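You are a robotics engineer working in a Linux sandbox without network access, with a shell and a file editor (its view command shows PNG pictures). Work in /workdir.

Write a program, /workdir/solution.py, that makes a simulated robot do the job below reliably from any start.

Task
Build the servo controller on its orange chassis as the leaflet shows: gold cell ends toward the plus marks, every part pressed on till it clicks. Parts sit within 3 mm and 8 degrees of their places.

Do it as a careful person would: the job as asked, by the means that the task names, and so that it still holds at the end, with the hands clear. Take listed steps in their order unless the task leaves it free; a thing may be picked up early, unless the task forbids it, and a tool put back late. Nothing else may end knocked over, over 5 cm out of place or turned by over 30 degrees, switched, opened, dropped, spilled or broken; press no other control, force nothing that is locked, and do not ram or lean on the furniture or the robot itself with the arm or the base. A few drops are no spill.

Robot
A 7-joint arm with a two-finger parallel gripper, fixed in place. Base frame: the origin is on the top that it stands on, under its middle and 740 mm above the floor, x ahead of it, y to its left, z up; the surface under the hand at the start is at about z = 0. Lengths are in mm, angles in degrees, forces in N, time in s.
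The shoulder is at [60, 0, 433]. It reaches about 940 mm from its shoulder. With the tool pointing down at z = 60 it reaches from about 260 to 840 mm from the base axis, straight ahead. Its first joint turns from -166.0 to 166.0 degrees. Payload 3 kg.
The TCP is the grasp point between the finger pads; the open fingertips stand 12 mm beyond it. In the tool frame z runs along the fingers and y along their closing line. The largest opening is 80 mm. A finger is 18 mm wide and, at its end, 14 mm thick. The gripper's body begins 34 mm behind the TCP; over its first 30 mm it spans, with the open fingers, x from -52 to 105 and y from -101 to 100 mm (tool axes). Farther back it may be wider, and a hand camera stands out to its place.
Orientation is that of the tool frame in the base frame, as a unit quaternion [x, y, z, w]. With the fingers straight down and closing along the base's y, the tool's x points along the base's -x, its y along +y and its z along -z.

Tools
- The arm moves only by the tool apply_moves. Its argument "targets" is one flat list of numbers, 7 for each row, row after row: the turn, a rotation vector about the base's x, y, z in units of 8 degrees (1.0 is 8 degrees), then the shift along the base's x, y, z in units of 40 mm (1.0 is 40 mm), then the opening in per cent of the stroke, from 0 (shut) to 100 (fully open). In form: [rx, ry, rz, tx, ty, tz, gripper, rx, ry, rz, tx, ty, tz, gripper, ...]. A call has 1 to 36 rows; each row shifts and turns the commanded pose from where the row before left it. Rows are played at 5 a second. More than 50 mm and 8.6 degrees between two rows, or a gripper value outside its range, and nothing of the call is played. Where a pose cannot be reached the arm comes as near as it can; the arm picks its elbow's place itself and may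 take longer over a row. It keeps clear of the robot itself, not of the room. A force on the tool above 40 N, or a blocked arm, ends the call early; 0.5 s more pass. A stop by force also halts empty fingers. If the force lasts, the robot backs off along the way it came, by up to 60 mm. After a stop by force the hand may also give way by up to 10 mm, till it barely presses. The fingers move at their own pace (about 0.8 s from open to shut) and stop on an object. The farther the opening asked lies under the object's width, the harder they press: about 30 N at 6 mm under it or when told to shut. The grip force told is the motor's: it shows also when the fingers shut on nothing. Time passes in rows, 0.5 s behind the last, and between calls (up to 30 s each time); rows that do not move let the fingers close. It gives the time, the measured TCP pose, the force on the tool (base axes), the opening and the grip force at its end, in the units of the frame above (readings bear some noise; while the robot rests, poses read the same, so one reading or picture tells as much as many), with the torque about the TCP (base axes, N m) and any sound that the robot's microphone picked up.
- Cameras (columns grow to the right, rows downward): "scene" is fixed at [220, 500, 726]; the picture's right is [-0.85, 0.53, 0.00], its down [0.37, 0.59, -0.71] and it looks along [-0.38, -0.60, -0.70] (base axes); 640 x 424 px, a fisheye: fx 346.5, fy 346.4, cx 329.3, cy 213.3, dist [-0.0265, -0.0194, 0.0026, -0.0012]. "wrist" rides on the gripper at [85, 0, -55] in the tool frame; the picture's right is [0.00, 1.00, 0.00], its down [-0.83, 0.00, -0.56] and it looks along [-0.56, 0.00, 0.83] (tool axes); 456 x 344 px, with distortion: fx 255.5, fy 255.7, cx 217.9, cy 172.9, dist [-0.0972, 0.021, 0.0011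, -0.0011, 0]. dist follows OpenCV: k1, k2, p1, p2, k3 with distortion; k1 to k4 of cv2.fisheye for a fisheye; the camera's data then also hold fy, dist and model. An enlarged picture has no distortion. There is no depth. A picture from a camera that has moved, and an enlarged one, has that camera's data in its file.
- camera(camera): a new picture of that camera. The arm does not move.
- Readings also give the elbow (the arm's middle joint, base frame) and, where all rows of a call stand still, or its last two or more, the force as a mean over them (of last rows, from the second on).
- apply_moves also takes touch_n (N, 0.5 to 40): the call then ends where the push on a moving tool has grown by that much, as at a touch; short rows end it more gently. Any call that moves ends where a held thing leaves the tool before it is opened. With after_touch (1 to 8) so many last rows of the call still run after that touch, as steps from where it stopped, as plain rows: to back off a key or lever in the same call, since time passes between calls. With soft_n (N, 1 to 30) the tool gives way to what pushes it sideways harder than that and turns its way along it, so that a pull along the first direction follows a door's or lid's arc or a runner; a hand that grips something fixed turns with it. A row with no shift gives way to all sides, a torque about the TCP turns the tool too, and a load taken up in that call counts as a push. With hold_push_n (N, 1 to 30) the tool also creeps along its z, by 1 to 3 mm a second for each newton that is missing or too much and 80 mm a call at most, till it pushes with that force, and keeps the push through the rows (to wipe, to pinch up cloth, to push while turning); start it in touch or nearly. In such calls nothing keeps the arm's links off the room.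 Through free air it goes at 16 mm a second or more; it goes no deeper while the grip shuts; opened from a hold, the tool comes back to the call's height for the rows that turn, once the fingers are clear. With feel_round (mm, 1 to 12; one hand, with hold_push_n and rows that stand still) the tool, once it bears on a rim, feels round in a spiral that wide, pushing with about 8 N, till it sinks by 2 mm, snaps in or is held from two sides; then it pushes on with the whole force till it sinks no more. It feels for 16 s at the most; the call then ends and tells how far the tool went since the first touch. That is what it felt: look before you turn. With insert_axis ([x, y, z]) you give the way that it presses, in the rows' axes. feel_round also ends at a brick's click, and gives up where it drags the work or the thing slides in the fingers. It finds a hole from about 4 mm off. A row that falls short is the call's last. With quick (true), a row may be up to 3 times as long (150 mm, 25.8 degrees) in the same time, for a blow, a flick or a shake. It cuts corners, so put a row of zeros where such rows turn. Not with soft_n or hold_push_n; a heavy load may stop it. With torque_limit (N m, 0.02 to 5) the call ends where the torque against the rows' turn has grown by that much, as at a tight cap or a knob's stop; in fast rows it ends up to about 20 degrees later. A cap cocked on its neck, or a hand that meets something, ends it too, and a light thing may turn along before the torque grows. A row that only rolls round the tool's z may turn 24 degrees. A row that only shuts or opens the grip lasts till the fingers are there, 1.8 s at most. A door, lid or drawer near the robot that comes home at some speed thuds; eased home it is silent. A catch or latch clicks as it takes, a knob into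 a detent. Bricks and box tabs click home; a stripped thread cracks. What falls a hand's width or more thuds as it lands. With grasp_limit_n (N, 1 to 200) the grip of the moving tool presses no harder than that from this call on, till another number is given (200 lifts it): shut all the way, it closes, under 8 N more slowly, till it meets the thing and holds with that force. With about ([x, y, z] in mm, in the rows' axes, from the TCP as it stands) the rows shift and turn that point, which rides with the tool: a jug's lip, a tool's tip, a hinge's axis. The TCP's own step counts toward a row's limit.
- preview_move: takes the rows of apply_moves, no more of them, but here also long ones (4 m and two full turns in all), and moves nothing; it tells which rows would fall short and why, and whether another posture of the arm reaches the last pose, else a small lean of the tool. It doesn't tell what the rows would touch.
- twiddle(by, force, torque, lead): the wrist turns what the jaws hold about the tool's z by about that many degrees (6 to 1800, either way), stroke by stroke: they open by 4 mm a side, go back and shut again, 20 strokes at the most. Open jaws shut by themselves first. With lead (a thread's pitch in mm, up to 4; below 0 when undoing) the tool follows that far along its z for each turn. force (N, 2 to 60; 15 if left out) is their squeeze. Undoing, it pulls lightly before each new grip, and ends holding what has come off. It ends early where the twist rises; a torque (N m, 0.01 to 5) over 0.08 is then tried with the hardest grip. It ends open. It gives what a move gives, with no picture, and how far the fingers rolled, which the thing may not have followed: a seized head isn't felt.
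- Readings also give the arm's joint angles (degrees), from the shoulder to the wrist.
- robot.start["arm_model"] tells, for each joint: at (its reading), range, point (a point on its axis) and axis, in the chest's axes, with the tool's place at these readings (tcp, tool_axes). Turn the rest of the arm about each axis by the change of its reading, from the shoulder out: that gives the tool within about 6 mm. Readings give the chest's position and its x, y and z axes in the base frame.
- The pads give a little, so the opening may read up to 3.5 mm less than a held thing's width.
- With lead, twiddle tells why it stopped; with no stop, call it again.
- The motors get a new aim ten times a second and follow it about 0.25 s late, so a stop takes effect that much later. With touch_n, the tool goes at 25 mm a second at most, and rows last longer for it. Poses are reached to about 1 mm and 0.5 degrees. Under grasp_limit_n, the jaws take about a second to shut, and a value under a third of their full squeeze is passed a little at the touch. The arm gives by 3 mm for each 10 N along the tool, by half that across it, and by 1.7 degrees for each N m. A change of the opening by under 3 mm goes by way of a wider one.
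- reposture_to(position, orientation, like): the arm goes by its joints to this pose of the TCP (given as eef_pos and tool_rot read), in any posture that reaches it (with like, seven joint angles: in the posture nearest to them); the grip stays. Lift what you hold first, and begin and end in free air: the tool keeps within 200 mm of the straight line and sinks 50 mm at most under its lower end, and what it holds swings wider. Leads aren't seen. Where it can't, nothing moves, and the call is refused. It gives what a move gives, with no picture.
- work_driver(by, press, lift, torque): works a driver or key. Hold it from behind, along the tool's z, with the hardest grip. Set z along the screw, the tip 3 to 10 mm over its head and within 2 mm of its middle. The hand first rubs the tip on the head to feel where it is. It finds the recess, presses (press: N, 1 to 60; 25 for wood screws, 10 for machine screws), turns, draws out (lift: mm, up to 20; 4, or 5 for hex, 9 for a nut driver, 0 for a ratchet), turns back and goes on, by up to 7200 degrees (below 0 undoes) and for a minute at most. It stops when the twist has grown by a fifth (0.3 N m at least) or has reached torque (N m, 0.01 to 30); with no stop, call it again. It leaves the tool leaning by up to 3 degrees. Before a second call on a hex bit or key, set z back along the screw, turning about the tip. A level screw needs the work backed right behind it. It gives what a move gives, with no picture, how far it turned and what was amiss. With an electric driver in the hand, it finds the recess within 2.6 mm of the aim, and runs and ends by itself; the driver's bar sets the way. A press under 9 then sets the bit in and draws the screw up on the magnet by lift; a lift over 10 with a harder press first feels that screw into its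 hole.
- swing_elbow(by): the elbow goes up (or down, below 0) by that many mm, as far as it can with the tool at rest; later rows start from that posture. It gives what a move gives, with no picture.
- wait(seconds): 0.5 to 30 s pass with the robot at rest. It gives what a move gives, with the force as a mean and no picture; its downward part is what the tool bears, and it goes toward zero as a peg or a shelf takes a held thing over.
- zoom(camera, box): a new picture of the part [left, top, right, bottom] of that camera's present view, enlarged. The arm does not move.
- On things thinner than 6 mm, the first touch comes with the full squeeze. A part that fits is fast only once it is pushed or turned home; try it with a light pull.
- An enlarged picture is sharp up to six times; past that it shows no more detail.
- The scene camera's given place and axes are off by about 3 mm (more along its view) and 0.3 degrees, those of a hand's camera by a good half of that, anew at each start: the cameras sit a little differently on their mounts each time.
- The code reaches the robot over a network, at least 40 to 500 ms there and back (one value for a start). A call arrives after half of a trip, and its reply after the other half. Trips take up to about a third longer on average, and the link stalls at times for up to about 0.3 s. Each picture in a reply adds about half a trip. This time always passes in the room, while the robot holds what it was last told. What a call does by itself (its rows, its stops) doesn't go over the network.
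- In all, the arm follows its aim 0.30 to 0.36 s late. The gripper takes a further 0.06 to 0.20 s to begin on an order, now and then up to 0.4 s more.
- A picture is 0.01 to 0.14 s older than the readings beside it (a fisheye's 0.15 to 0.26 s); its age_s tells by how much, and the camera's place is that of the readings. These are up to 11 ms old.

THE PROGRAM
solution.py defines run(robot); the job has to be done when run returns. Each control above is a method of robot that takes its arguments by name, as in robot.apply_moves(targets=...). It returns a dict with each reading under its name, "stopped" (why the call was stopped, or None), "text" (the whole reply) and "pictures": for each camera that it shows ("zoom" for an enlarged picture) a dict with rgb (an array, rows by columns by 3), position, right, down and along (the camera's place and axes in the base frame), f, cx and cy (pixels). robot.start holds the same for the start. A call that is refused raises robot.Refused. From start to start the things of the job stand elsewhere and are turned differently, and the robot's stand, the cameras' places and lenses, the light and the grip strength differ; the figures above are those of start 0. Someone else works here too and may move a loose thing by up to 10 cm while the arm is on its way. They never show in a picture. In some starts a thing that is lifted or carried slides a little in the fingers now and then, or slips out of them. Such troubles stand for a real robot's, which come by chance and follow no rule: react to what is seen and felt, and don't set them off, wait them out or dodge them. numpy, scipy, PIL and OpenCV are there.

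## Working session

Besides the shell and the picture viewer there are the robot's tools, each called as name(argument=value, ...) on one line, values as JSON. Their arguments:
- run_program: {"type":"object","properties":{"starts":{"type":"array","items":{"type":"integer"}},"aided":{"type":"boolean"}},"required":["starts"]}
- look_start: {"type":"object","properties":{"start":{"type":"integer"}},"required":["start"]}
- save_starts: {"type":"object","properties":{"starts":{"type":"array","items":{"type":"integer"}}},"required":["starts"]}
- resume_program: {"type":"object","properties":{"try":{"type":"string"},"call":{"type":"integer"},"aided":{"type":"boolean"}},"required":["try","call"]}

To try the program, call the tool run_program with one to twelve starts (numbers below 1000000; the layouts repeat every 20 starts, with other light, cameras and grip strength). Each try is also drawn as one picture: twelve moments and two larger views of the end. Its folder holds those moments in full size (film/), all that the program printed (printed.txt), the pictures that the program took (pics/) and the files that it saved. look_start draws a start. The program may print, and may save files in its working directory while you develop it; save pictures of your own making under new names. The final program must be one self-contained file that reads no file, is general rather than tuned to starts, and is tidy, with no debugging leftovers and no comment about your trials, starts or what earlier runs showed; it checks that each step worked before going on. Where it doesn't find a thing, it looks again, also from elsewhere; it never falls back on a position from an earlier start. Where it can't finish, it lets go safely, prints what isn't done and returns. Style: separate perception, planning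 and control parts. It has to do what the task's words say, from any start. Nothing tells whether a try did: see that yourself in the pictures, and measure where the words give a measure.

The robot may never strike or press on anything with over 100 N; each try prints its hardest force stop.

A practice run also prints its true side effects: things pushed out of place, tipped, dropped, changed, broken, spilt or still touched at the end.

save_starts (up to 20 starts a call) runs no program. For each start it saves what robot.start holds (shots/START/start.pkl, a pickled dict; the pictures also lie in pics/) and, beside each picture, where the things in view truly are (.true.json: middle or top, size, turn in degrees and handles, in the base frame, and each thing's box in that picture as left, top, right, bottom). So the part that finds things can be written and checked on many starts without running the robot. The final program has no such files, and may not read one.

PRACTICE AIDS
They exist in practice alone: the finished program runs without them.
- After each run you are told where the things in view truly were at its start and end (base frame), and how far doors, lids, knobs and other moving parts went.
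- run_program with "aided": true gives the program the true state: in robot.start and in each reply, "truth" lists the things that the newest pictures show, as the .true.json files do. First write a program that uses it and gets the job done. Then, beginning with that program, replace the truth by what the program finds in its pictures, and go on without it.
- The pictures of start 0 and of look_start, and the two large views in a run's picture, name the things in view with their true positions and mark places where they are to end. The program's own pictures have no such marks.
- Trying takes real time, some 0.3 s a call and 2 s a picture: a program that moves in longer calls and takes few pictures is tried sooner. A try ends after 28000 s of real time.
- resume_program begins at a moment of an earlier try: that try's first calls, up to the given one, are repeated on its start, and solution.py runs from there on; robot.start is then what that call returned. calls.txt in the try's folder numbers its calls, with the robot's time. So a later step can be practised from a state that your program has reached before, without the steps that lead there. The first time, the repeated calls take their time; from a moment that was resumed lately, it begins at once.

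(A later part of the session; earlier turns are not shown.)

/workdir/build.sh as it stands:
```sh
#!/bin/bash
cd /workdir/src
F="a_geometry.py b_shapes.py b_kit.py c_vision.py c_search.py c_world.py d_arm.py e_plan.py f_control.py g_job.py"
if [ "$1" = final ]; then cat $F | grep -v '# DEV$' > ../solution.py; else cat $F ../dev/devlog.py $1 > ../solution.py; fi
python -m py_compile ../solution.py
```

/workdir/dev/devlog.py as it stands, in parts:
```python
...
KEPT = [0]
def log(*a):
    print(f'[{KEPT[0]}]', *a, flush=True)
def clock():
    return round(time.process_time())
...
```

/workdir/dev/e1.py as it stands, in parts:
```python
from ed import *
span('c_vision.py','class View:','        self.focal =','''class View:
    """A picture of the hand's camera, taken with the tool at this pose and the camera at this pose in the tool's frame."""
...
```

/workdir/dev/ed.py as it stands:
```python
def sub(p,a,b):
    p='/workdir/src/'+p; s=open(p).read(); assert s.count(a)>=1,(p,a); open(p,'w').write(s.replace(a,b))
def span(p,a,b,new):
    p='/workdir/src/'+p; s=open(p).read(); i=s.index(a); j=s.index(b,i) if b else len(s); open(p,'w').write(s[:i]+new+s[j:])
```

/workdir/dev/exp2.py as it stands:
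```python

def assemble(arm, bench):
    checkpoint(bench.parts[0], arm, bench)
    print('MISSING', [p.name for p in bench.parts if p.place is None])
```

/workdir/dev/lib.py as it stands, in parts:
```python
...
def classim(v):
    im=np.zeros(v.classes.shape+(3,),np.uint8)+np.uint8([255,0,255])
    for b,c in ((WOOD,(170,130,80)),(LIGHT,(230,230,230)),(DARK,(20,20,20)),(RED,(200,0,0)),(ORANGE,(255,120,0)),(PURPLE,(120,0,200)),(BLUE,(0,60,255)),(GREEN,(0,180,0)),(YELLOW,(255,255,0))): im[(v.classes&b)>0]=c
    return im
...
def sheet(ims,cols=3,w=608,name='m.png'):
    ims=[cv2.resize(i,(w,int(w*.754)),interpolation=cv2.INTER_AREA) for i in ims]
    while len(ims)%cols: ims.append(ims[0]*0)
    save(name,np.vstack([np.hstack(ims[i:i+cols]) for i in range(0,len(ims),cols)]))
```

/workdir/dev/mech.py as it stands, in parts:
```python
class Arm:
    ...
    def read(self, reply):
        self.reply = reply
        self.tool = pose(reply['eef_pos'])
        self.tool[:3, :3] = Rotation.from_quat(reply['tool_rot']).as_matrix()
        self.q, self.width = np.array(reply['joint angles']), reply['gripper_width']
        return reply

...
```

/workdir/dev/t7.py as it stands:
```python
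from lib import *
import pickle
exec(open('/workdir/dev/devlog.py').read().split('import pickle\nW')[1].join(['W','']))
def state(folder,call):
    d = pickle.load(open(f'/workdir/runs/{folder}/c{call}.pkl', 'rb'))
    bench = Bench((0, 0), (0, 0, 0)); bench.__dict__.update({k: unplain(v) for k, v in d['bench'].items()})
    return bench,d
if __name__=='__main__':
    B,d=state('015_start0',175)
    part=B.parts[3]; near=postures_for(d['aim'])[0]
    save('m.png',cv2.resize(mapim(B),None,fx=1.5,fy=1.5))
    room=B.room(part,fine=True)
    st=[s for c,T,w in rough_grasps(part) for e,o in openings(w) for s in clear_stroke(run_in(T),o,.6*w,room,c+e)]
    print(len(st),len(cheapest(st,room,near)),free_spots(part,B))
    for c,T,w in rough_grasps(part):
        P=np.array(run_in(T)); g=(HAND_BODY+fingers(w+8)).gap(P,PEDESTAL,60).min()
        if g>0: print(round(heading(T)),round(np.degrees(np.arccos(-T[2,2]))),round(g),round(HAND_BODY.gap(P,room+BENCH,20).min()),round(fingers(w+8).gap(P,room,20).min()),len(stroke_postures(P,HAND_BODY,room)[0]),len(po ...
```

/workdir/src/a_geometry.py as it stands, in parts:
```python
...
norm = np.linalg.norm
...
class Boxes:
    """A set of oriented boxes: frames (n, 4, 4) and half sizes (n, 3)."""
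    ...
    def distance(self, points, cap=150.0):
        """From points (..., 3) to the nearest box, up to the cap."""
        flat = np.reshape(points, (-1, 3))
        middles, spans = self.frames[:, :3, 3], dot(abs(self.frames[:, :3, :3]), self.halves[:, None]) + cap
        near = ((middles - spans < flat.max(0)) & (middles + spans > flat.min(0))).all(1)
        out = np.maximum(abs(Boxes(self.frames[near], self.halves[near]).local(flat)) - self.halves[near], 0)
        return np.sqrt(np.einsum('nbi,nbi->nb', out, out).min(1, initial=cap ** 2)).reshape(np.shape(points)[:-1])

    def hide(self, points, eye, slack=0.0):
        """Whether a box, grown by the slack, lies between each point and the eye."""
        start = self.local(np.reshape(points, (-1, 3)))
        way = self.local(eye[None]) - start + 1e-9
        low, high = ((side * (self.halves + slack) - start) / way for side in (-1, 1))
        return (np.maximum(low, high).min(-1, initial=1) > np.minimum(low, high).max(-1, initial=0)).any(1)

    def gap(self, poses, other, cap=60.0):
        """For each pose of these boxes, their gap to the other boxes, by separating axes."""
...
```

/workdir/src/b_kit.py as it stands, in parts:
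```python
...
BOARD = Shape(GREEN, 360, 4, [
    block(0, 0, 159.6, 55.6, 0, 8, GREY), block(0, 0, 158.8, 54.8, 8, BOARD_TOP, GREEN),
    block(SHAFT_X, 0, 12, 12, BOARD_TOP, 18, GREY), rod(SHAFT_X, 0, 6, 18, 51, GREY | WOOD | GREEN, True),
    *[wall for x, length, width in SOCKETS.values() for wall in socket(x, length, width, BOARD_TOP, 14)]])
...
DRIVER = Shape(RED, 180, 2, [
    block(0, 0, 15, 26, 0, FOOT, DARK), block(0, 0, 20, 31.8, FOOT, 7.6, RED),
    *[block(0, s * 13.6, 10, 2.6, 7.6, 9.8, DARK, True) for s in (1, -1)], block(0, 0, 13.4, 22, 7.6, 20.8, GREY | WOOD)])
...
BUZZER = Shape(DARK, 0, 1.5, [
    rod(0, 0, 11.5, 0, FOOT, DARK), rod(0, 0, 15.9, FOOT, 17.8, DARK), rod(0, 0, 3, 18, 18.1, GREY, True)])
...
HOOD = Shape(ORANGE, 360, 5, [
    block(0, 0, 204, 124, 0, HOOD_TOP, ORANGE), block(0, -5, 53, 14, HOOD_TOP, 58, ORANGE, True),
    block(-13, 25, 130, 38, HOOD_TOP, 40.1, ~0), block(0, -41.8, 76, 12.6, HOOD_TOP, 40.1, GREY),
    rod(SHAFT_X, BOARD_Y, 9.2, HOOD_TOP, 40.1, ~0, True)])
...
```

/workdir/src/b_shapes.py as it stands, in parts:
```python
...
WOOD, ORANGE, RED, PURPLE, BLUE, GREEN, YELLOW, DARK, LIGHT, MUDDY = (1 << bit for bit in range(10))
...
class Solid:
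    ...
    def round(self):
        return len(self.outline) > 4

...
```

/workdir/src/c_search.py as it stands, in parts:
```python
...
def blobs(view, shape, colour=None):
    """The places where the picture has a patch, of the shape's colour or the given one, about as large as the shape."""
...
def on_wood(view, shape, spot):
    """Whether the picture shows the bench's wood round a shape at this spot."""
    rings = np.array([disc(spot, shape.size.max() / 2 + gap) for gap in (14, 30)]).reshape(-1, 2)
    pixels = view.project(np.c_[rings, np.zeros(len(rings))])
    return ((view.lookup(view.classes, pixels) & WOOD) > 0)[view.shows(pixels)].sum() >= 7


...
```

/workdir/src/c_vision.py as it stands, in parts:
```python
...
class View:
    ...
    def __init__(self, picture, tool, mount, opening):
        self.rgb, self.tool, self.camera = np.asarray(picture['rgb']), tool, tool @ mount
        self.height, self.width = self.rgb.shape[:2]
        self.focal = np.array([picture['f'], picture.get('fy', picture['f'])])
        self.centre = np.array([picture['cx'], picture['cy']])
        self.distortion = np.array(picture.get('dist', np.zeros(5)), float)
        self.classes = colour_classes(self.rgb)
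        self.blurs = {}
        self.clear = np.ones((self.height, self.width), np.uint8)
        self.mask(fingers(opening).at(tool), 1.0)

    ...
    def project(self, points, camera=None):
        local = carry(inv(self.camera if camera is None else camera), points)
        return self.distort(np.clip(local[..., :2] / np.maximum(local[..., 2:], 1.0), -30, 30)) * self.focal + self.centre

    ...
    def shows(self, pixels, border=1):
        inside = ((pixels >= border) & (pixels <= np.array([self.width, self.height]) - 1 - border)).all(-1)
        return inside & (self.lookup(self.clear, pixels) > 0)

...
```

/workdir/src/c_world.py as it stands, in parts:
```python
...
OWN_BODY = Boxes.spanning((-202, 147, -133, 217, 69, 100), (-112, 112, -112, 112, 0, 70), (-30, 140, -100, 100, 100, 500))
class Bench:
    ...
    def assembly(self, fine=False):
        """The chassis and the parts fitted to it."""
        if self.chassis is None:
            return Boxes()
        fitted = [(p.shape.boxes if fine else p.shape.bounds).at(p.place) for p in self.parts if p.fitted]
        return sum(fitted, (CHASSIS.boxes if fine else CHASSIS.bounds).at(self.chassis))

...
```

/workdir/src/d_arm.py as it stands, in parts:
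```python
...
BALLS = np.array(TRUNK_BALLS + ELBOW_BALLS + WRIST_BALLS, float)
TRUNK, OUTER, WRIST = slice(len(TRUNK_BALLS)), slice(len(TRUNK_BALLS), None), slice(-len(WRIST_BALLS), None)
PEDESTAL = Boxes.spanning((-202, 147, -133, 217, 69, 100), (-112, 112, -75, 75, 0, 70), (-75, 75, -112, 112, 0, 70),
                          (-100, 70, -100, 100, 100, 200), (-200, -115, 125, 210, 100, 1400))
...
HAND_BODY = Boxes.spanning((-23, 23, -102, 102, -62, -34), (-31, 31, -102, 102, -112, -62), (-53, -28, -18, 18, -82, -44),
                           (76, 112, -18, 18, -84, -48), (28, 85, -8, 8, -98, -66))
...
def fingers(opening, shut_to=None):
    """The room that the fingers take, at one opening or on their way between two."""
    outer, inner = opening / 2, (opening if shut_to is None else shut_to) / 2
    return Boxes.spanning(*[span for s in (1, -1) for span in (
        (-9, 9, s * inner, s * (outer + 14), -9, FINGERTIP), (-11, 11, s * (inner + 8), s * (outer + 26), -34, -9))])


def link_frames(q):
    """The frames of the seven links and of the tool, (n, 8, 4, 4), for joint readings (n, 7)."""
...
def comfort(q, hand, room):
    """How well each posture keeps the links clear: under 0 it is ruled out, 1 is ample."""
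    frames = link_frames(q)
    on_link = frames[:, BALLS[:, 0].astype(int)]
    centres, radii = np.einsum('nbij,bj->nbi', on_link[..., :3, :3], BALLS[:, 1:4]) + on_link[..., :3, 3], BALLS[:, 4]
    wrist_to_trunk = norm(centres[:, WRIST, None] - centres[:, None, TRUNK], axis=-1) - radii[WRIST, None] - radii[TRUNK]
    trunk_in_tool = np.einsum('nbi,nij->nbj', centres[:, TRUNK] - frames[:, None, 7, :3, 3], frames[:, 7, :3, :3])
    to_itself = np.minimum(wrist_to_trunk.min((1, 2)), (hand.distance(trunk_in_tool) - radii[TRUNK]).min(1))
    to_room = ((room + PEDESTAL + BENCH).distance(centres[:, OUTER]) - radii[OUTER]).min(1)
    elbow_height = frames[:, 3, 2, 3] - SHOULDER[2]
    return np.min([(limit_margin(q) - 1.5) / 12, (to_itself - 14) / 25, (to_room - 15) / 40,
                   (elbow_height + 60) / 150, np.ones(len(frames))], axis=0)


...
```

```bash
cd /workdir/dev; cat > /tmp/e.py <<'EOF'
from ed import *
sub('c_vision.py', "self.centre = np.array([picture['cx'], picture['cy']])", "self.centre = np.array([picture['cx'], picture['cy']]) - 0.5")
EOF
PYTHONPATH=. python /tmp/e.py
python - <<'EOF'
s=open('devlog.py').read()
s=s.replace("""    print(f'[{KEPT[0]}]', *a, flush=True)
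""","""    with open('log.txt', 'a') as f: builtins.print(f'[{KEPT[0]}]', *a, file=f)
import builtins
def print(*a):
    log('PRINT', *a); builtins.print(*a, flush=True)
""")
open('devlog.py','w').write(s)
EOF
cat > t17.py <<'EOF'
from lib import *
def gaps(q,opening=80):
    q=np.atleast_2d(np.array(q,float)); frames=link_frames(q); hand=HAND_BODY+fingers(opening)
    on_link = frames[:, BALLS[:, 0].astype(int)]
    centres, radii = np.einsum('nbij,bj->nbi', on_link[..., :3, :3], BALLS[:, 1:4]) + on_link[..., :3, 3], BALLS[:, 4]
    w = norm(centres[:, WRIST, None] - centres[:, None, TRUNK], axis=-1) - radii[WRIST, None] - radii[TRUNK]
    tt = np.einsum('nbi,nij->nbj', centres[:, TRUNK] - frames[:, None, 7, :3, 3], frames[:, 7, :3, :3])
    per=[[Boxes(hand.frames[i:i+1],hand.halves[i:i+1]).gap(frames[0,7],Boxes(PEDESTAL.frames[j:j+1],PEDESTAL.halves[j:j+1]),200)[0] for j in range(4)] for i in range(len(hand.frames))]
    return f"tcp {frames[0,7,:3,3].round()} wrist-trunk {w.min():.0f} hand-trunk {(hand.distance(tt) - radii[TRUNK]).min():.0f} hand-ped {np.min(per):.0f} {np.unravel_index(np.argmin(per),np.shape(per))} links-ped {(PEDESTAL.distance(centres[:, OUTER]) - radii[OUTER]).min():.0f}"
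if __name__=='__main__':
  for a,b in (([23.7,14.8,-5.5,162.9,134.8,-15,-102.1],[14.4,19.9,-5.3,160,142.7,-6.2,-13.8]),([96.5,32.9,-33.1,170.9,119,-14.6,-167.8],[61.3,29.6,-27.7,165.4,116.8,-2,-68.4]),([64.1,20.1,-7.6,158.4,55.3,2.9,79.7],[11.9,20.2,28.2,156.4,120.2,-10.8,7])):
    for q in np.linspace(a,b,9): print(q.round(),gaps(q,80 if a[0]!=64.1 else 27))
    print()
EOF
python t17.py
```

```text
[  24.   15.   -6.  163.  135.  -15. -102.] tcp [253. -47. 159.] wrist-trunk 88 hand-trunk 25 hand-ped 73 (np.int64(3), np.int64(3)) links-ped 93
[ 23.  15.  -5. 163. 136. -14. -91.] tcp [252. -46. 154.] wrist-trunk 84 hand-trunk 26 hand-ped 78 (np.int64(3), np.int64(3)) links-ped 93
[ 21.  16.  -5. 162. 137. -13. -80.] tcp [251. -46. 150.] wrist-trunk 72 hand-trunk 38 hand-ped 65 (np.int64(7), np.int64(0)) links-ped 93
[ 20.  17.  -5. 162. 138. -12. -69.] tcp [251. -46. 146.] wrist-trunk 63 hand-trunk 54 hand-ped 54 (np.int64(7), np.int64(0)) links-ped 93
[ 19.  17.  -5. 161. 139. -11. -58.] tcp [251. -46. 141.] wrist-trunk 56 hand-trunk 39 hand-ped 50 (np.int64(7), np.int64(0)) links-ped 93
[ 18.  18.  -5. 161. 140. -10. -47.] tcp [251. -46. 137.] wrist-trunk 52 hand-trunk 28 hand-ped 48 (np.int64(7), np.int64(0)) links-ped 93
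[ 17.  19.  -5. 161. 141.  -8. -36.] tcp [251. -46. 133.] wrist-trunk 48 hand-trunk 23 hand-ped 52 (np.int64(8), np.int64(0)) links-ped 93
[ 16.  19.  -5. 160. 142.  -7. -25.] tcp [251. -46. 128.] wrist-trunk 49 hand-trunk 25 hand-ped 49 (np.int64(7), np.int64(0)) links-ped 93
[ 14.  20.  -5. 160. 143.  -6. -14.] tcp [252. -46. 124.] wrist-trunk 54 hand-trunk 22 hand-ped 44 (np.int64(8), np.int64(0)) links-ped 93

[  96.   33.  -33.  171.  119.  -15. -168.] tcp [267. -29. 185.] wrist-trunk 31 hand-trunk 20 hand-ped 78 (np.int64(1), np.int64(3)) links-ped 78
[  92.   32.  -32.  170.  119.  -13. -155.] tcp [265. -33. 176.] wrist-trunk 36 hand-trunk 25 hand-ped 68 (np.int64(6), np.int64(0)) links-ped 85
[  88.   32.  -32.  170.  118.  -11. -143.] tcp [263. -36. 167.] wrist-trunk 40 hand-trunk 24 hand-ped 59 (np.int64(0), np.int64(0)) links-ped 91
[  83.   32.  -31.  169.  118.  -10. -131.] tcp [261. -39. 159.] wrist-trunk 44 hand-trunk 25 hand-ped 52 (np.int64(0), np.int64(0)) links-ped 93
[  79.   31.  -30.  168.  118.   -8. -118.] tcp [260. -42. 151.] wrist-trunk 48 hand-trunk 31 hand-ped 53 (np.int64(0), np.int64(0)) links-ped 93
[  74.   31.  -30.  167.  118.   -7. -106.] tcp [260. -44. 144.] wrist-trunk 53 hand-trunk 48 hand-ped 45 (np.int64(0), np.int64(0)) links-ped 93
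[ 70.  30. -29. 167. 117.  -5. -93.] tcp [259. -46. 137.] wrist-trunk 57 hand-trunk 30 hand-ped 58 (np.int64(0), np.int64(0)) links-ped 93
[ 66.  30. -28. 166. 117.  -4. -81.] tcp [260. -48. 130.] wrist-trunk 62 hand-trunk 19 hand-ped 70 (np.int64(3), np.int64(0)) links-ped 93
[ 61.  30. -28. 165. 117.  -2. -68.] tcp [261. -50. 124.] wrist-trunk 66 hand-trunk 22 hand-ped 57 (np.int64(3), np.int64(0)) links-ped 93

[ 64.  20.  -8. 158.  55.   3.  80.] tcp [305. 233. 114.] wrist-trunk 156 hand-trunk 76 hand-ped 56 (np.int64(0), np.int64(0)) links-ped 93
[ 58.  20.  -3. 158.  63.   1.  71.] tcp [314. 218. 114.] wrist-trunk 159 hand-trunk 76 hand-ped 62 (np.int64(0), np.int64(0)) links-ped 93
[ 51.  20.   1. 158.  72.  -1.  62.] tcp [320. 201. 115.] wrist-trunk 161 hand-trunk 76 hand-ped 68 (np.int64(0), np.int64(0)) links-ped 93
[ 45.  20.   6. 158.  80.  -2.  52.] tcp [323. 183. 116.] wrist-trunk 165 hand-trunk 76 hand-ped 72 (np.int64(0), np.int64(0)) links-ped 93
[ 38.  20.  10. 157.  88.  -4.  43.] tcp [323. 166. 117.] wrist-trunk 155 hand-trunk 76 hand-ped 72 (np.int64(0), np.int64(0)) links-ped 93
[ 31.  20.  15. 157.  96.  -6.  34.] tcp [320. 149. 119.] wrist-trunk 144 hand-trunk 76 hand-ped 70 (np.int64(0), np.int64(0)) links-ped 93
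[ 25.  20.  19. 157. 104.  -7.  25.] tcp [313. 134. 121.] wrist-trunk 133 hand-trunk 76 hand-ped 65 (np.int64(0), np.int64(0)) links-ped 93
[ 18.  20.  24. 157. 112.  -9.  16.] tcp [305. 121. 124.] wrist-trunk 122 hand-trunk 76 hand-ped 66 (np.int64(0), np.int64(0)) links-ped 93
[ 12.  20.  28. 156. 120. -11.   7.] tcp [293. 111. 128.] wrist-trunk 111 hand-trunk 76 hand-ped 68 (np.int64(0), np.int64(0)) links-ped 93
```

```bash
cd /workdir/dev; cat > /tmp/e.py <<'EOF'
from ed import *
sub('d_arm.py', "to_itself = np.minimum(wrist_to_trunk.min((1, 2)), (hand.distance(trunk_in_tool) - radii[TRUNK]).min(1))", "to_itself = np.minimum(wrist_to_trunk.min((1, 2)), (hand.distance(trunk_in_tool) - radii[TRUNK]).min(1) - 14)")
EOF
PYTHONPATH=. python /tmp/e.py; python - <<'EOF'
from t17 import *
for q in ([20,17,-6,161,-139,-2,-27],[-19,16,2,165,-145,1,-52],[33,16,-1,164,144,0,68],[26,13,-22,159,-152,-10,-113],[13,15,-27,156,-150,-13,-65],[3,17,18,161,119,-6,-9]): print(gaps(q,30))
EOF
cd ..; ./build.sh ../dev/exp2.py
```

```text
tcp [244. 101. 123.] wrist-trunk 101 hand-trunk 76 hand-ped 66 (np.int64(2), np.int64(0)) links-ped 93
tcp [237.  -1. 122.] wrist-trunk 74 hand-trunk 52 hand-ped 66 (np.int64(2), np.int64(0)) links-ped 93
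tcp [239.  49. 123.] wrist-trunk 68 hand-trunk 58 hand-ped 67 (np.int64(2), np.int64(0)) links-ped 93
tcp [267.  50. 151.] wrist-trunk 61 hand-trunk 42 hand-ped 85 (np.int64(0), np.int64(0)) links-ped 93
tcp [288. -19. 153.] wrist-trunk 113 hand-trunk 76 hand-ped 89 (np.int64(0), np.int64(0)) links-ped 93
tcp [295.  14. 127.] wrist-trunk 81 hand-trunk 60 hand-ped 62 (np.int64(0), np.int64(0)) links-ped 93
```

run_program(starts=[30,31,32,33,34,35,36,37,38,39], aided=true)

```text
start 30: the program ran to its end; ended at 74 s after 93 calls; force stops 0; side effects: none; picture: runs/029_start30/film.png
truly, at the start (base frame, mm): main board middle [214.0, 331.0, 26.0], turned 165.0 degrees; display module middle [424.0, 202.0, 9.0], turned -79.0 degrees; driver module middle [365.0, -16.0, 11.0], turned -76.0 degrees; relay middle [344.0, 231.0, 11.0], turned -50.0 degrees; fuse middle [237.0, 196.0, 10.0], turned -13.0 degrees; terminal block middle [405.0, 47.0, 10.0], turned -168.0 degrees; buzzer middle [433.0, 90.0, 9.0], turned 89.0 degrees; lithium cell middle [408.0, -81.0, 9.0], turned 171.0 degrees; controller hood middle [373.0, -251.0, 29.0], turned 63.0 degrees; servo controller leaflet middle [586.0, 50.0, 133.0], turned -90.0 degrees; counterweight middle [365.0, 525.0, 7.0], turned -90.0 degrees; joint servo middle [282.0, 480.0, 16.0], turned 96.0 degrees; joint servo middle [278.0, 545.0, 16.0], turned -84.0 degrees; forearm link middle [397.0, 690.0, 113.0], turned to 25.0 degrees (shut -30.0, open 45.0); thumb nut middle [200.0, 465.0, 7.0], turned -90.0 degrees; lower arm link middle [322.0, 690.0, 132.0], turned to 25.0 degrees (shut -20.0, open 40.0)
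truly, at the end (base frame, mm): main board middle [214.0, 331.0, 26.0], turned 165.0 degrees; display module middle [424.0, 202.0, 9.0], turned -79.0 degrees; driver module middle [365.0, -16.0, 11.0], turned -76.0 degrees; relay middle [344.0, 231.0, 11.0], turned -50.0 degrees; fuse middle [237.0, 196.0, 10.0], turned -13.0 degrees; terminal block middle [405.0, 47.0, 10.0], turned -168.0 degrees; buzzer middle [433.0, 90.0, 9.0], turned 89.0 degrees; lithium cell middle [408.0, -81.0, 9.0], turned 171.0 degrees; controller hood middle [373.0, -251.0, 29.0], turned 63.0 degrees
truly, parts that move: forearm link turns from -30 (shut) to 45 (open) degrees: 25 at the start, 25 to 25 on the way, 25 at the end; lower arm link turns from -20 (shut) to 40 (open) degrees: 25 at the start, 25 to 25 on the way, 25 at the end
MISSING []

start 31: the program ran to its end; ended at 92 s after 76 calls; force stops 0; side effects: none; picture: runs/029_start31/film.png
truly, at the start (base frame, mm): main board middle [412.0, -173.0, 26.0], turned 59.0 degrees; display module middle [695.0, 46.0, 9.0], turned 14.0 degrees; driver module middle [394.0, 220.0, 11.0], turned -88.0 degrees; relay middle [321.0, 222.0, 11.0], turned 20.0 degrees; fuse middle [569.0, 1.0, 10.0], turned 75.0 degrees; terminal block middle [478.0, 134.0, 10.0], turned 6.0 degrees; buzzer middle [507.0, 94.0, 9.0], turned 105.0 degrees; lithium cell middle [98.0, -255.0, 9.0], turned 118.0 degrees; lithium cell middle [281.0, -145.0, 9.0], turned -129.0 degrees; controller hood middle [209.0, -363.0, 29.0], turned -142.0 degrees; knob middle [175.0, -219.0, 9.0], turned -160.0 degrees; servo controller leaflet middle [591.0, -238.0, 133.0], turned -135.0 degrees; cell rest middle [187.0,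 -88.0, 7.0], turned -135.0 degrees
truly, at the end (base frame, mm): main board middle [412.0, -173.0, 26.0], turned 59.0 degrees; display module middle [695.0, 46.0, 9.0], turned 14.0 degrees; driver module middle [394.0, 220.0, 11.0], turned -88.0 degrees; relay middle [321.0, 222.0, 11.0], turned 20.0 degrees; fuse middle [569.0, 1.0, 10.0], turned 75.0 degrees; terminal block middle [478.0, 134.0, 10.0], turned 6.0 degrees; buzzer middle [507.0, 94.0, 9.0], turned 105.0 degrees; lithium cell middle [98.0, -255.0, 9.0], turned 118.0 degrees; lithium cell middle [281.0, -145.0, 9.0], turned -129.0 degrees; controller hood middle [209.0, -363.0, 29.0], turned -142.0 degrees; knob middle [175.0, -219.0, 9.0], turned -160.0 degrees
MISSING []

start 32: the program ran to its end; ended at 142 s after 100 calls; force stops 0; side effects: none; picture: runs/029_start32/film.png
truly, at the start (base frame, mm): main board middle [628.0, 77.0, 26.0], turned 152.0 degrees; display module middle [349.0, 164.0, 9.0], turned -82.0 degrees; driver module middle [284.0, 65.0, 11.0], turned -29.0 degrees; relay middle [490.0, -66.0, 11.0], turned 170.0 degrees; fuse middle [449.0, -6.0, 10.0], turned -55.0 degrees; terminal block middle [542.0, -76.0, 10.0], turned -158.0 degrees; buzzer middle [441.0, 55.0, 9.0], turned 161.0 degrees; lithium cell middle [-41.0, -156.0, 9.0], turned -53.0 degrees; lithium cell middle [46.0, -215.0, 9.0], turned -177.0 degrees; controller hood middle [146.0, -420.0, 29.0], turned 110.0 degrees; knob middle [-5.0, -294.0, 9.0], turned 99.0 degrees; thumb nut middle [541.0, 258.0, 7.0], turned -135.0 degrees; index pin middle [587.0, 311.0, 33.0], turned -135.0 degrees; joint servo middle [610.0, 211.0, 16.0], turned 51.0 degrees; pin stand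 middle [587.0, 311.0, 11.0], turned -135.0 degrees; joint servo middle [653.0, 259.0, 16.0], turned -129.0 degrees
truly, at the end (base frame, mm): main board middle [628.0, 77.0, 26.0], turned 152.0 degrees; display module middle [349.0, 164.0, 9.0], turned -82.0 degrees; driver module middle [284.0, 65.0, 11.0], turned -29.0 degrees; relay middle [490.0, -66.0, 11.0], turned 170.0 degrees; fuse middle [449.0, -6.0, 10.0], turned -55.0 degrees; terminal block middle [542.0, -76.0, 10.0], turned -158.0 degrees; buzzer middle [441.0, 55.0, 9.0], turned 161.0 degrees; lithium cell middle [-41.0, -156.0, 9.0], turned -53.0 degrees; lithium cell middle [46.0, -215.0, 9.0], turned -177.0 degrees; controller hood middle [146.0, -420.0, 29.0], turned 110.0 degrees; knob middle [-5.0, -294.0, 9.0], turned 99.0 degrees
MISSING []

start 33: the program ran to its end; ended at 108 s after 139 calls; force stops 0; side effects: none; picture: runs/029_start33/film.png
truly, at the start (base frame, mm): main board middle [410.0, 362.0, 26.0], turned -104.0 degrees; display module middle [313.0, 414.0, 9.0], turned 41.0 degrees; driver module middle [361.0, 180.0, 11.0], turned 172.0 degrees; relay middle [231.0, 325.0, 11.0], turned -140.0 degrees; fuse middle [40.0, 319.0, 10.0], turned 98.0 degrees; terminal block middle [117.0, 302.0, 10.0], turned -169.0 degrees; lithium cell middle [450.0, 81.0, 9.0], turned -103.0 degrees; lithium cell middle [397.0, 112.0, 9.0], turned -87.0 degrees; controller hood middle [356.0, -136.0, 29.0], turned -96.0 degrees; knob middle [243.0, -106.0, 9.0], turned 39.0 degrees; servo controller leaflet middle [592.0, 109.0, 133.0], turned -92.0 degrees; joint servo middle [282.0, 580.0, 16.0], turned 96.0 degrees
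truly, at the end (base frame, mm): main board middle [410.0, 362.0, 26.0], turned -104.0 degrees; display module middle [313.0, 414.0, 9.0], turned 41.0 degrees; driver module middle [361.0, 180.0, 11.0], turned 172.0 degrees; relay middle [231.0, 325.0, 11.0], turned -140.0 degrees; fuse middle [40.0, 319.0, 10.0], turned 98.0 degrees; terminal block middle [117.0, 302.0, 10.0], turned -169.0 degrees; buzzer middle [289.0, 465.0, 9.0], turned 53.0 degrees; lithium cell middle [450.0, 81.0, 9.0], turned -103.0 degrees; lithium cell middle [397.0, 112.0, 9.0], turned -87.0 degrees; controller hood middle [356.0, -136.0, 29.0], turned -96.0 degrees; knob middle [243.0, -106.0, 9.0], turned 39.0 degrees
MISSING []

start 34: the program ran to its end; ended at 109 s after 115 calls; force stops 0; side effects: none; picture: runs/029_start34/film.png
truly, at the start (base frame, mm): main board middle [341.0, 471.0, 26.0], turned 94.0 degrees; display module middle [170.0, 320.0, 9.0], turned 102.0 degrees; driver module middle [447.0, 138.0, 11.0], turned 62.0 degrees; relay middle [338.0, 347.0, 11.0], turned 29.0 degrees; fuse middle [430.0, 192.0, 10.0], turned -81.0 degrees; terminal block middle [290.0, 288.0, 10.0], turned 7.0 degrees; buzzer middle [372.0, 276.0, 9.0], turned -168.0 degrees; lithium cell middle [314.0, -231.0, 9.0], turned 90.0 degrees; lithium cell middle [472.0, -177.0, 9.0], turned -41.0 degrees; controller hood middle [365.0, -33.0, 29.0], turned -175.0 degrees; knob middle [337.0, -162.0, 9.0], turned -4.0 degrees; servo controller leaflet middle [592.0, 146.0, 133.0], turned -92.0 degrees; counterweight middle [365.0, 625.0, 7.0], turned -90.0 degrees
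truly, at the end (base frame, mm): main board middle [341.0, 471.0, 26.0], turned 94.0 degrees; display module middle [170.0, 320.0, 9.0], turned 102.0 degrees; driver module middle [447.0, 138.0, 11.0], turned 62.0 degrees; relay middle [338.0, 347.0, 11.0], turned 29.0 degrees; fuse middle [430.0, 192.0, 10.0], turned -81.0 degrees; terminal block middle [290.0, 288.0, 10.0], turned 7.0 degrees; buzzer middle [372.0, 276.0, 9.0], turned -168.0 degrees; lithium cell middle [314.0, -231.0, 9.0], turned 90.0 degrees; lithium cell middle [472.0, -177.0, 9.0], turned -41.0 degrees; controller hood middle [365.0, -33.0, 29.0], turned -175.0 degrees; knob middle [337.0, -162.0, 9.0], turned -4.0 degrees
MISSING []

start 35: the program ran to its end; ended at 102 s after 101 calls; force stops 0; side effects: none; picture: runs/029_start35/film.png
truly, at the start (base frame, mm): main board middle [370.0, 119.0, 26.0], turned 67.0 degrees; display module middle [387.0, -33.0, 9.0], turned -67.0 degrees; driver module middle [232.0, 161.0, 11.0], turned -45.0 degrees; relay middle [168.0, 11.0, 11.0], turned 24.0 degrees; fuse middle [433.0, -234.0, 10.0], turned -85.0 degrees; terminal block middle [287.0, 26.0, 10.0], turned -12.0 degrees; buzzer middle [396.0, -106.0, 9.0], turned -52.0 degrees; lithium cell middle [351.0, -313.0, 9.0], turned 40.0 degrees; lithium cell middle [99.0, -240.0, 13.0], turned 90.0 degrees; controller hood middle [360.0, -516.0, 29.0], turned 20.0 degrees; knob middle [157.0, -462.0, 9.0], turned 7.0 degrees; servo controller leaflet middle [589.0, -159.0, 133.0], turned -90.0 degrees
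truly, at the end (base frame, mm): main board middle [370.0, 119.0, 26.0], turned 67.0 degrees; display module middle [387.0, -33.0, 9.0], turned -67.0 degrees; driver module middle [232.0, 161.0, 11.0], turned -45.0 degrees; relay middle [168.0, 11.0, 11.0], turned 24.0 degrees; fuse middle [433.0, -234.0, 10.0], turned -85.0 degrees; terminal block middle [287.0, 26.0, 10.0], turned -12.0 degrees; buzzer middle [396.0, -106.0, 9.0], turned -52.0 degrees; lithium cell middle [351.0, -313.0, 9.0], turned 40.0 degrees; lithium cell middle [99.0, -240.0, 13.0], turned 90.0 degrees; controller hood middle [360.0, -516.0, 29.0], turned 20.0 degrees; knob middle [157.0, -462.0, 9.0], turned 7.0 degrees; index pin middle [195.0, 335.0, 33.0], turned -90.0 degrees; lower arm link middle [322.0, 490.0, 132.0], turned to 25.0 degrees (shut -20.0, open 40.0); thumb nut middle [200.0, 265.0, 7.0], turned -90.0 degrees; pin stand middle [195.0, 335.0, 11.0], turned -90.0 degrees; joint servo middle [282.0, 280.0, 16.0], turned 96.0 degrees
truly, parts that move: lower arm link turns from -20 (shut) to 40 (open) degrees: 25 at the start, 25 to 25 on the way, 25 at the end; forearm link turns from -30 (shut) to 45 (open) degrees: 25 at the start, 25 to 25 on the way, 25 at the end
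MISSING []

start 36: the program ran to its end; ended at 78 s after 79 calls; force stops 0; side effects: none; picture: runs/029_start36/film.png
truly, at the start (base frame, mm): main board middle [403.0, 367.0, 26.0], turned 3.0 degrees; display module middle [320.0, 232.0, 9.0], turned 144.0 degrees; driver module middle [417.0, 91.0, 11.0], turned -164.0 degrees; relay middle [113.0, 259.0, 11.0], turned 79.0 degrees; fuse middle [209.0, 182.0, 10.0], turned -165.0 degrees; terminal block middle [440.0, 186.0, 10.0], turned -1.0 degrees; buzzer middle [290.0, 302.0, 9.0], turned -6.0 degrees; lithium cell middle [204.0, -114.0, 13.0], turned -89.0 degrees; lithium cell middle [344.0, -125.0, 9.0], turned -9.0 degrees; controller hood middle [379.0, -319.0, 29.0], turned -120.0 degrees; joint servo middle [282.0, 480.0, 16.0], turned 96.0 degrees; lower arm link middle [322.0, 690.0, 132.0], turned to 25.0 degrees (shut -20.0, open 40.0); counterweight middle [365.0, 525.0, 7.0], turned -90.0 degrees; forearm link middle [397.0, 690.0, 113.0], turned to 25.0 degrees (shut -30.0, open 45.0); joint servo middle [278.0, 545.0, 16.0], turned -84.0 degrees; index pin middle [195.0, 535.0, 33.0], turned -90.0 degrees
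truly, at the end (base frame, mm): main board middle [403.0, 367.0, 26.0], turned 3.0 degrees; display module middle [320.0, 232.0, 9.0], turned 144.0 degrees; driver module middle [417.0, 91.0, 11.0], turned -164.0 degrees; relay middle [113.0, 259.0, 11.0], turned 79.0 degrees; fuse middle [209.0, 182.0, 10.0], turned -165.0 degrees; terminal block middle [440.0, 186.0, 10.0], turned -1.0 degrees; buzzer middle [290.0, 302.0, 9.0], turned -6.0 degrees; lithium cell middle [204.0, -114.0, 13.0], turned -89.0 degrees; lithium cell middle [344.0, -125.0, 9.0], turned -9.0 degrees; controller hood middle [379.0, -319.0, 29.0], turned -120.0 degrees; index pin middle [195.0, 535.0, 33.0], turned -90.0 degrees; thumb nut middle [200.0, 465.0, 7.0], turned -90.0 degrees
truly, parts that move: lower arm link turns from -20 (shut) to 40 (open) degrees: 25 at the start, 25 to 25 on the way, 25 at the end; forearm link turns from -30 (shut) to 45 (open) degrees: 25 at the start, 25 to 25 on the way, 25 at the end
MISSING []

start 37: the program ran to its end; ended at 90 s after 89 calls; force stops 0; side effects: none; picture: runs/029_start37/film.png
truly, at the start (base frame, mm): main board middle [437.0, 540.0, 26.0], turned 90.0 degrees; display module middle [365.0, 274.0, 9.0], turned -13.0 degrees; driver module middle [289.0, 482.0, 11.0], turned -12.0 degrees; relay middle [369.0, 517.0, 11.0], turned 5.0 degrees; fuse middle [402.0, 137.0, 10.0], turned 49.0 degrees; terminal block middle [401.0, 382.0, 10.0], turned -150.0 degrees; buzzer middle [425.0, 333.0, 9.0], turned -50.0 degrees; lithium cell middle [277.0, 92.0, 9.0], turned -167.0 degrees; lithium cell middle [396.0, 179.0, 9.0], turned 5.0 degrees; controller hood middle [457.0, -90.0, 29.0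], turned -104.0 degrees; knob middle [323.0, 31.0, 9.0], turned 16.0 degrees; servo controller leaflet middle [586.0, 250.0, 133.0], turned -90.0 degrees; cell rest middle [195.0, 70.0, 7.0], turned -90.0 degrees
truly, at the end (base frame, mm): main board middle [437.0, 540.0, 26.0], turned 90.0 degrees; display module middle [365.0, 274.0, 9.0], turned -13.0 degrees; driver module middle [289.0, 482.0, 11.0], turned -12.0 degrees; relay middle [369.0, 517.0, 11.0], turned 5.0 degrees; fuse middle [402.0, 137.0, 10.0], turned 49.0 degrees; terminal block middle [401.0, 382.0, 10.0], turned -150.0 degrees; buzzer middle [425.0, 333.0, 9.0], turned -50.0 degrees; lithium cell middle [277.0, 92.0, 9.0], turned -167.0 degrees; lithium cell middle [396.0, 179.0, 9.0], turned 5.0 degrees; controller hood middle [457.0, -90.0, 29.0], turned -104.0 degrees; knob middle [323.0, 31.0, 9.0], turned 16.0 degrees
MISSING ['main board']

start 38: the program ran to its end; ended at 77 s after 119 calls; force stops 0; side effects: none; picture: runs/029_start38/film.png
truly, at the start (base frame, mm): main board middle [677.0, 233.0, 26.0], turned -143.0 degrees; display module middle [447.0, 277.0, 9.0], turned -33.0 degrees; driver module middle [443.0, 417.0, 11.0], turned 49.0 degrees; relay middle [500.0, 43.0, 11.0], turned 34.0 degrees; terminal block middle [418.0, -75.0, 10.0], turned 113.0 degrees; buzzer middle [560.0, 113.0, 9.0], turned 4.0 degrees; lithium cell middle [193.0, -1.0, 13.0], turned -142.0 degrees; lithium cell middle [282.0, -81.0, 9.0], turned -158.0 degrees; controller hood middle [214.0, -286.0, 29.0], turned -69.0 degrees; knob middle [373.0, -125.0, 9.0], turned -88.0 degrees; servo controller leaflet middle [592.0, -176.0, 133.0], turned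 -133.0 degrees
truly, at the end (base frame, mm): main board middle [677.0, 233.0, 26.0], turned -143.0 degrees; display module middle [447.0, 277.0, 9.0], turned -33.0 degrees; driver module middle [443.0, 417.0, 11.0], turned 49.0 degrees; relay middle [500.0, 43.0, 11.0], turned 34.0 degrees; fuse middle [436.0, 214.0, 10.0], turned 52.0 degrees; terminal block middle [418.0, -75.0, 10.0], turned 113.0 degrees; buzzer middle [560.0, 113.0, 9.0], turned 4.0 degrees; lithium cell middle [193.0, -1.0, 13.0], turned -142.0 degrees; lithium cell middle [282.0, -81.0, 9.0], turned -158.0 degrees; controller hood middle [214.0, -286.0, 29.0], turned -69.0 degrees; knob middle [373.0, -125.0, 9.0], turned -88.0 degrees
MISSING ['driver module']

start 39: the program ran to its end; ended at 86 s after 116 calls; force stops 0; side effects: none; picture: runs/029_start39/film.png
truly, at the start (base frame, mm): main board middle [665.0, -37.0, 26.0], turned -126.0 degrees; display module middle [474.0, -105.0, 9.0], turned -159.0 degrees; driver module middle [399.0, 32.0, 11.0], turned -116.0 degrees; relay middle [503.0, -13.0, 11.0], turned 119.0 degrees; fuse middle [224.0, 211.0, 10.0], turned -34.0 degrees; terminal block middle [541.0, 162.0, 10.0], turned 72.0 degrees; buzzer middle [402.0, 98.0, 9.0], turned 24.0 degrees; lithium cell middle [333.0, -208.0, 9.0], turned -29.0 degrees; lithium cell middle [88.0, -255.0, 9.0], turned 35.0 degrees; controller hood middle [199.0, -358.0, 29.0], turned 37.0 degrees; knob middle [21.0, -340.0, 9.0], turned -84.0 degrees; joint servo middle [610.0, 211.0, 16.0], turned 51.0 degrees; thumb nut middle [541.0, 258.0, 7.0], turned -135.0 degrees; index pin middle [587.0, 311.0, 33.0], turned -135.0 degrees; joint servo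 middle [653.0, 259.0, 16.0], turned -129.0 degrees; counterweight middle [700.0, 184.0, 7.0], turned -135.0 degrees
truly, at the end (base frame, mm): main board middle [665.0, -37.0, 26.0], turned -126.0 degrees; display module middle [474.0, -105.0, 9.0], turned -159.0 degrees; driver module middle [399.0, 32.0, 11.0], turned -116.0 degrees; relay middle [503.0, -13.0, 11.0], turned 119.0 degrees; fuse middle [224.0, 211.0, 10.0], turned -34.0 degrees; terminal block middle [541.0, 162.0, 10.0], turned 72.0 degrees; buzzer middle [402.0, 98.0, 9.0], turned 24.0 degrees; lithium cell middle [333.0, -208.0, 9.0], turned -29.0 degrees; lithium cell middle [88.0, -255.0, 9.0], turned 35.0 degrees; controller hood middle [199.0, -358.0, 29.0], turned 37.0 degrees; knob middle [21.0, -340.0, 9.0], turned -84.0 degrees
MISSING []
```

```bash
cd /workdir/runs; grep -h -E 'chassis|REFUSED|short' 029_*/log.txt | cut -c1-150; grep -h found 029_*/log.txt | python -c "
import sys,re,numpy as np,collections
D=collections.defaultdict(list)
for l in sys.stdin:
    m=re.search(r'found (.*?) ([\d.]+) \[.*T\[(.*?)\]',l)
    if m:
        t=np.array(m[3].split(),float)
        if abs(t).max()<10: D[m[1]].append([float(m[2]),*t])
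for k,v in D.items(): v=np.array(v); print(k,np.sort(v[:,0])[:4],v[:,1:].mean(0).round(1),v[:,1:].std(0).round(1))
"
```

```text
[14] chassis [270.1  50.    0.5] -89.91134401099521 [ 0.4 -1.6 -2.2] [-0. -0. -0.] 8 [0.84, 0.87, 0.84, 0.8, 0.87, 0.65, 0.73, 0.76]
[14] chassis [367.7 -14.1   0.3] -134.92983443979438 [ 1.6  1.1 -0.4] [ 0.1  0.  -0.1] 8 [0.86, 0.78, 0.89, 0.72, 0.89, 0.69, 0.84, 0.73]
[14] chassis [297.  -84.8  -0.2] -134.9148857908659 [0.5 2.6 0.4] [-0.   0.  -0.1] 8 [0.87, 0.81, 0.84, 0.76, 0.87, 0.67, 0.8, 0.71]
[14] chassis [270.  150.1   0.1] -89.98853965751013 [ 1.5  0.3 -1.2] [-0.  -0.1  0.2] 8 [0.89, 0.8, 0.87, 0.82, 0.91, 0.68, 0.78, 0.77]
[14] chassis [270.  150.   -0.3] -89.96775299848105 [ 2.1 -0.5 -0.8] [-0.   0.3 -0. ] 8 [0.84, 0.77, 0.83, 0.77, 0.86, 0.65, 0.8, 0.76]
[10] REFUSED 70 [ -85.1  -13.4   58.1  162.8 -117.4   -2.9   22.9] [ -91.6  -54.7   99.9  163.5 -131.1  -19.2   52. ] it found no way there; nothing m
[10] REFUSED 23 [ -87.6  -34.5   77.8  164.2 -120.6  -11.    33.1] [ -91.6  -54.7   99.9  163.5 -131.1  -19.2   52. ] it found no way there; nothing m
[10] REFUSED 8 [ -87.6  -34.5   77.8  164.2 -120.6  -11.    33.1] [ -88.9  -41.2   85.2  164.  -124.1  -13.7   39.4] it found no way there; nothing mo
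[10] REFUSED 8 [ -90.8  -46.9   93.9  162.6 -132.3  -15.9   51.2] [ -91.6  -54.7   99.9  163.5 -131.1  -19.2   52. ] it found no way there; nothing mo
[14] chassis [ 270.1 -149.9   -0. ] -89.97965564221946 [-2.  -0.3  0.7] [-0.  -0.1 -0.1] 8 [0.88, 0.79, 0.88, 0.78, 0.88, 0.68, 0.86, 0.79]
[14] chassis [269.9  50.1  -0.2] -89.97721491367454 [-1.3  0.7  2.2] [ 0.1 -0.1 -0.1] 8 [0.87, 0.81, 0.88, 0.85, 0.88, 0.7, 0.75, 0.78]
[14] chassis [269.8 250.    0.3] -90.05085935689303 [0.1 0.5 0.3] [ 0.1  0.4 -0. ] 8 [0.89, 0.79, 0.87, 0.78, 0.89, 0.71, 0.9, 0.74]
[14] chassis [367.7  56.4   0.4] -134.87050466943106 [-0.5 -0.1 -2.2] [0.1 0.  0.1] 8 [0.89, 0.79, 0.86, 0.77, 0.87, 0.67, 0.83, 0.78]
[14] chassis [297.  -85.    0.1] -134.97144023504845 [-2.8 -0.9  0.7] [ 0.   0.2 -0.2] 8 [0.89, 0.81, 0.86, 0.77, 0.89, 0.64, 0.83, 0.75]
main board [0.67 0.69 0.7  0.77] [-0.6 -0.4  0.5] [0.6 0.9 0. ]
display module [0.78 0.78 0.79 0.79] [-0.2 -0.6  0.6] [0.5 0.6 0. ]
driver module [0.79 0.79 0.8  0.82] [ 0.1 -0.   0.6] [0.5 0.4 0. ]
relay [0.84 0.87 0.88 0.88] [-0.2 -0.4  0.5] [0.5 0.4 0. ]
fuse [0.71 0.79 0.8  0.81] [-0.3 -0.2  0.5] [0.5 0.5 0. ]
terminal block [0.83 0.84 0.88 0.89] [-0.6 -0.1  0.3] [0.5 0.3 0. ]
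buzzer [0.78 0.81 0.82 0.83] [-0.4 -0.2 -0.1] [0.4 0.4 0. ]
first cell [0.82 0.83 0.85 0.86] [-0.5  0.1  0. ] [0.8 0.5 0. ]
hood [0.88 0.88 0.88 0.9 ] [-0.7  0.4  0. ] [0.4 0.4 0. ]
second cell [0.76 0.79 0.8  0.81] [0.  0.6 1.3] [0.7 1.  1.9]
knob [0.88 0.88 0.89 0.89] [-0.6  0.3  0.6] [0.3 0.5 0. ]
```

```bash
cd /workdir/dev; cat > t18.py <<'EOF'
from t7 import *
def folder(L): return f'028_start{L+20}' if L<10 else f'029_start{L+20}'
def bench_of(L):
    f=folder(L); c=int(glob.glob(f'/workdir/runs/{f}/c[0-9]*.pkl')[0].split('/c')[-1][:-4]); return state(f,c)
if __name__=='__main__':
  ims=[]
  for L,sh,at in ((1,BUZZER,(279,223)),(7,HOOD,(597,-267)),(17,BOARD,(437,540)),(18,DRIVER,(443,417))):
    B,d=bench_of(L); p=np.array([*at,sh.middle[2]])
    known=OWN_BODY+B.leaflet+B.walls+B.assembly()
    n=0
    for v in B.views[-5:]:
        u=v.project(p)
        if not v.shows(u[None])[0]: continue
        bl=[s for s in [*blobs(v,sh),*blobs(v,sh,~WOOD)] if norm(s-p)<sh.size.max()*.7]
        print(L,u,[(s.round(),on_wood(v,sh,s),known.hide(s,v.camera[:3,3],-2)[0]) for s in bl])
        if n<2:
          im=v.rgb.copy(); cv2.circle(im,tuple(u.astype(int).tolist()),22,(0,255,255),1); ims+=[im,classim(v)]; n+=1
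  sheet(ims,4,456)
EOF
python t18.py
```

```text
1 [328.72 119.82] []
1 [370.2   38.82] []
1 [246.09 162.85] []
1 [153.72 150.95] []
7 [259.84 301.29] [(array([ 582., -257.,   29.]), np.True_, np.False_), (array([ 586., -260.,   29.]), np.True_, np.False_)]
7 [409.3  223.71] [(array([ 583., -260.,   29.]), np.True_, np.False_), (array([ 586., -261.,   29.]), np.True_, np.False_)]
17 [136.22 320.81] [(array([426., 526.,  26.]), np.True_, np.False_), (array([426., 527.,  26.]), np.True_, np.False_)]
18 [413.8  198.11] []
18 [276.5  277.84] []
```

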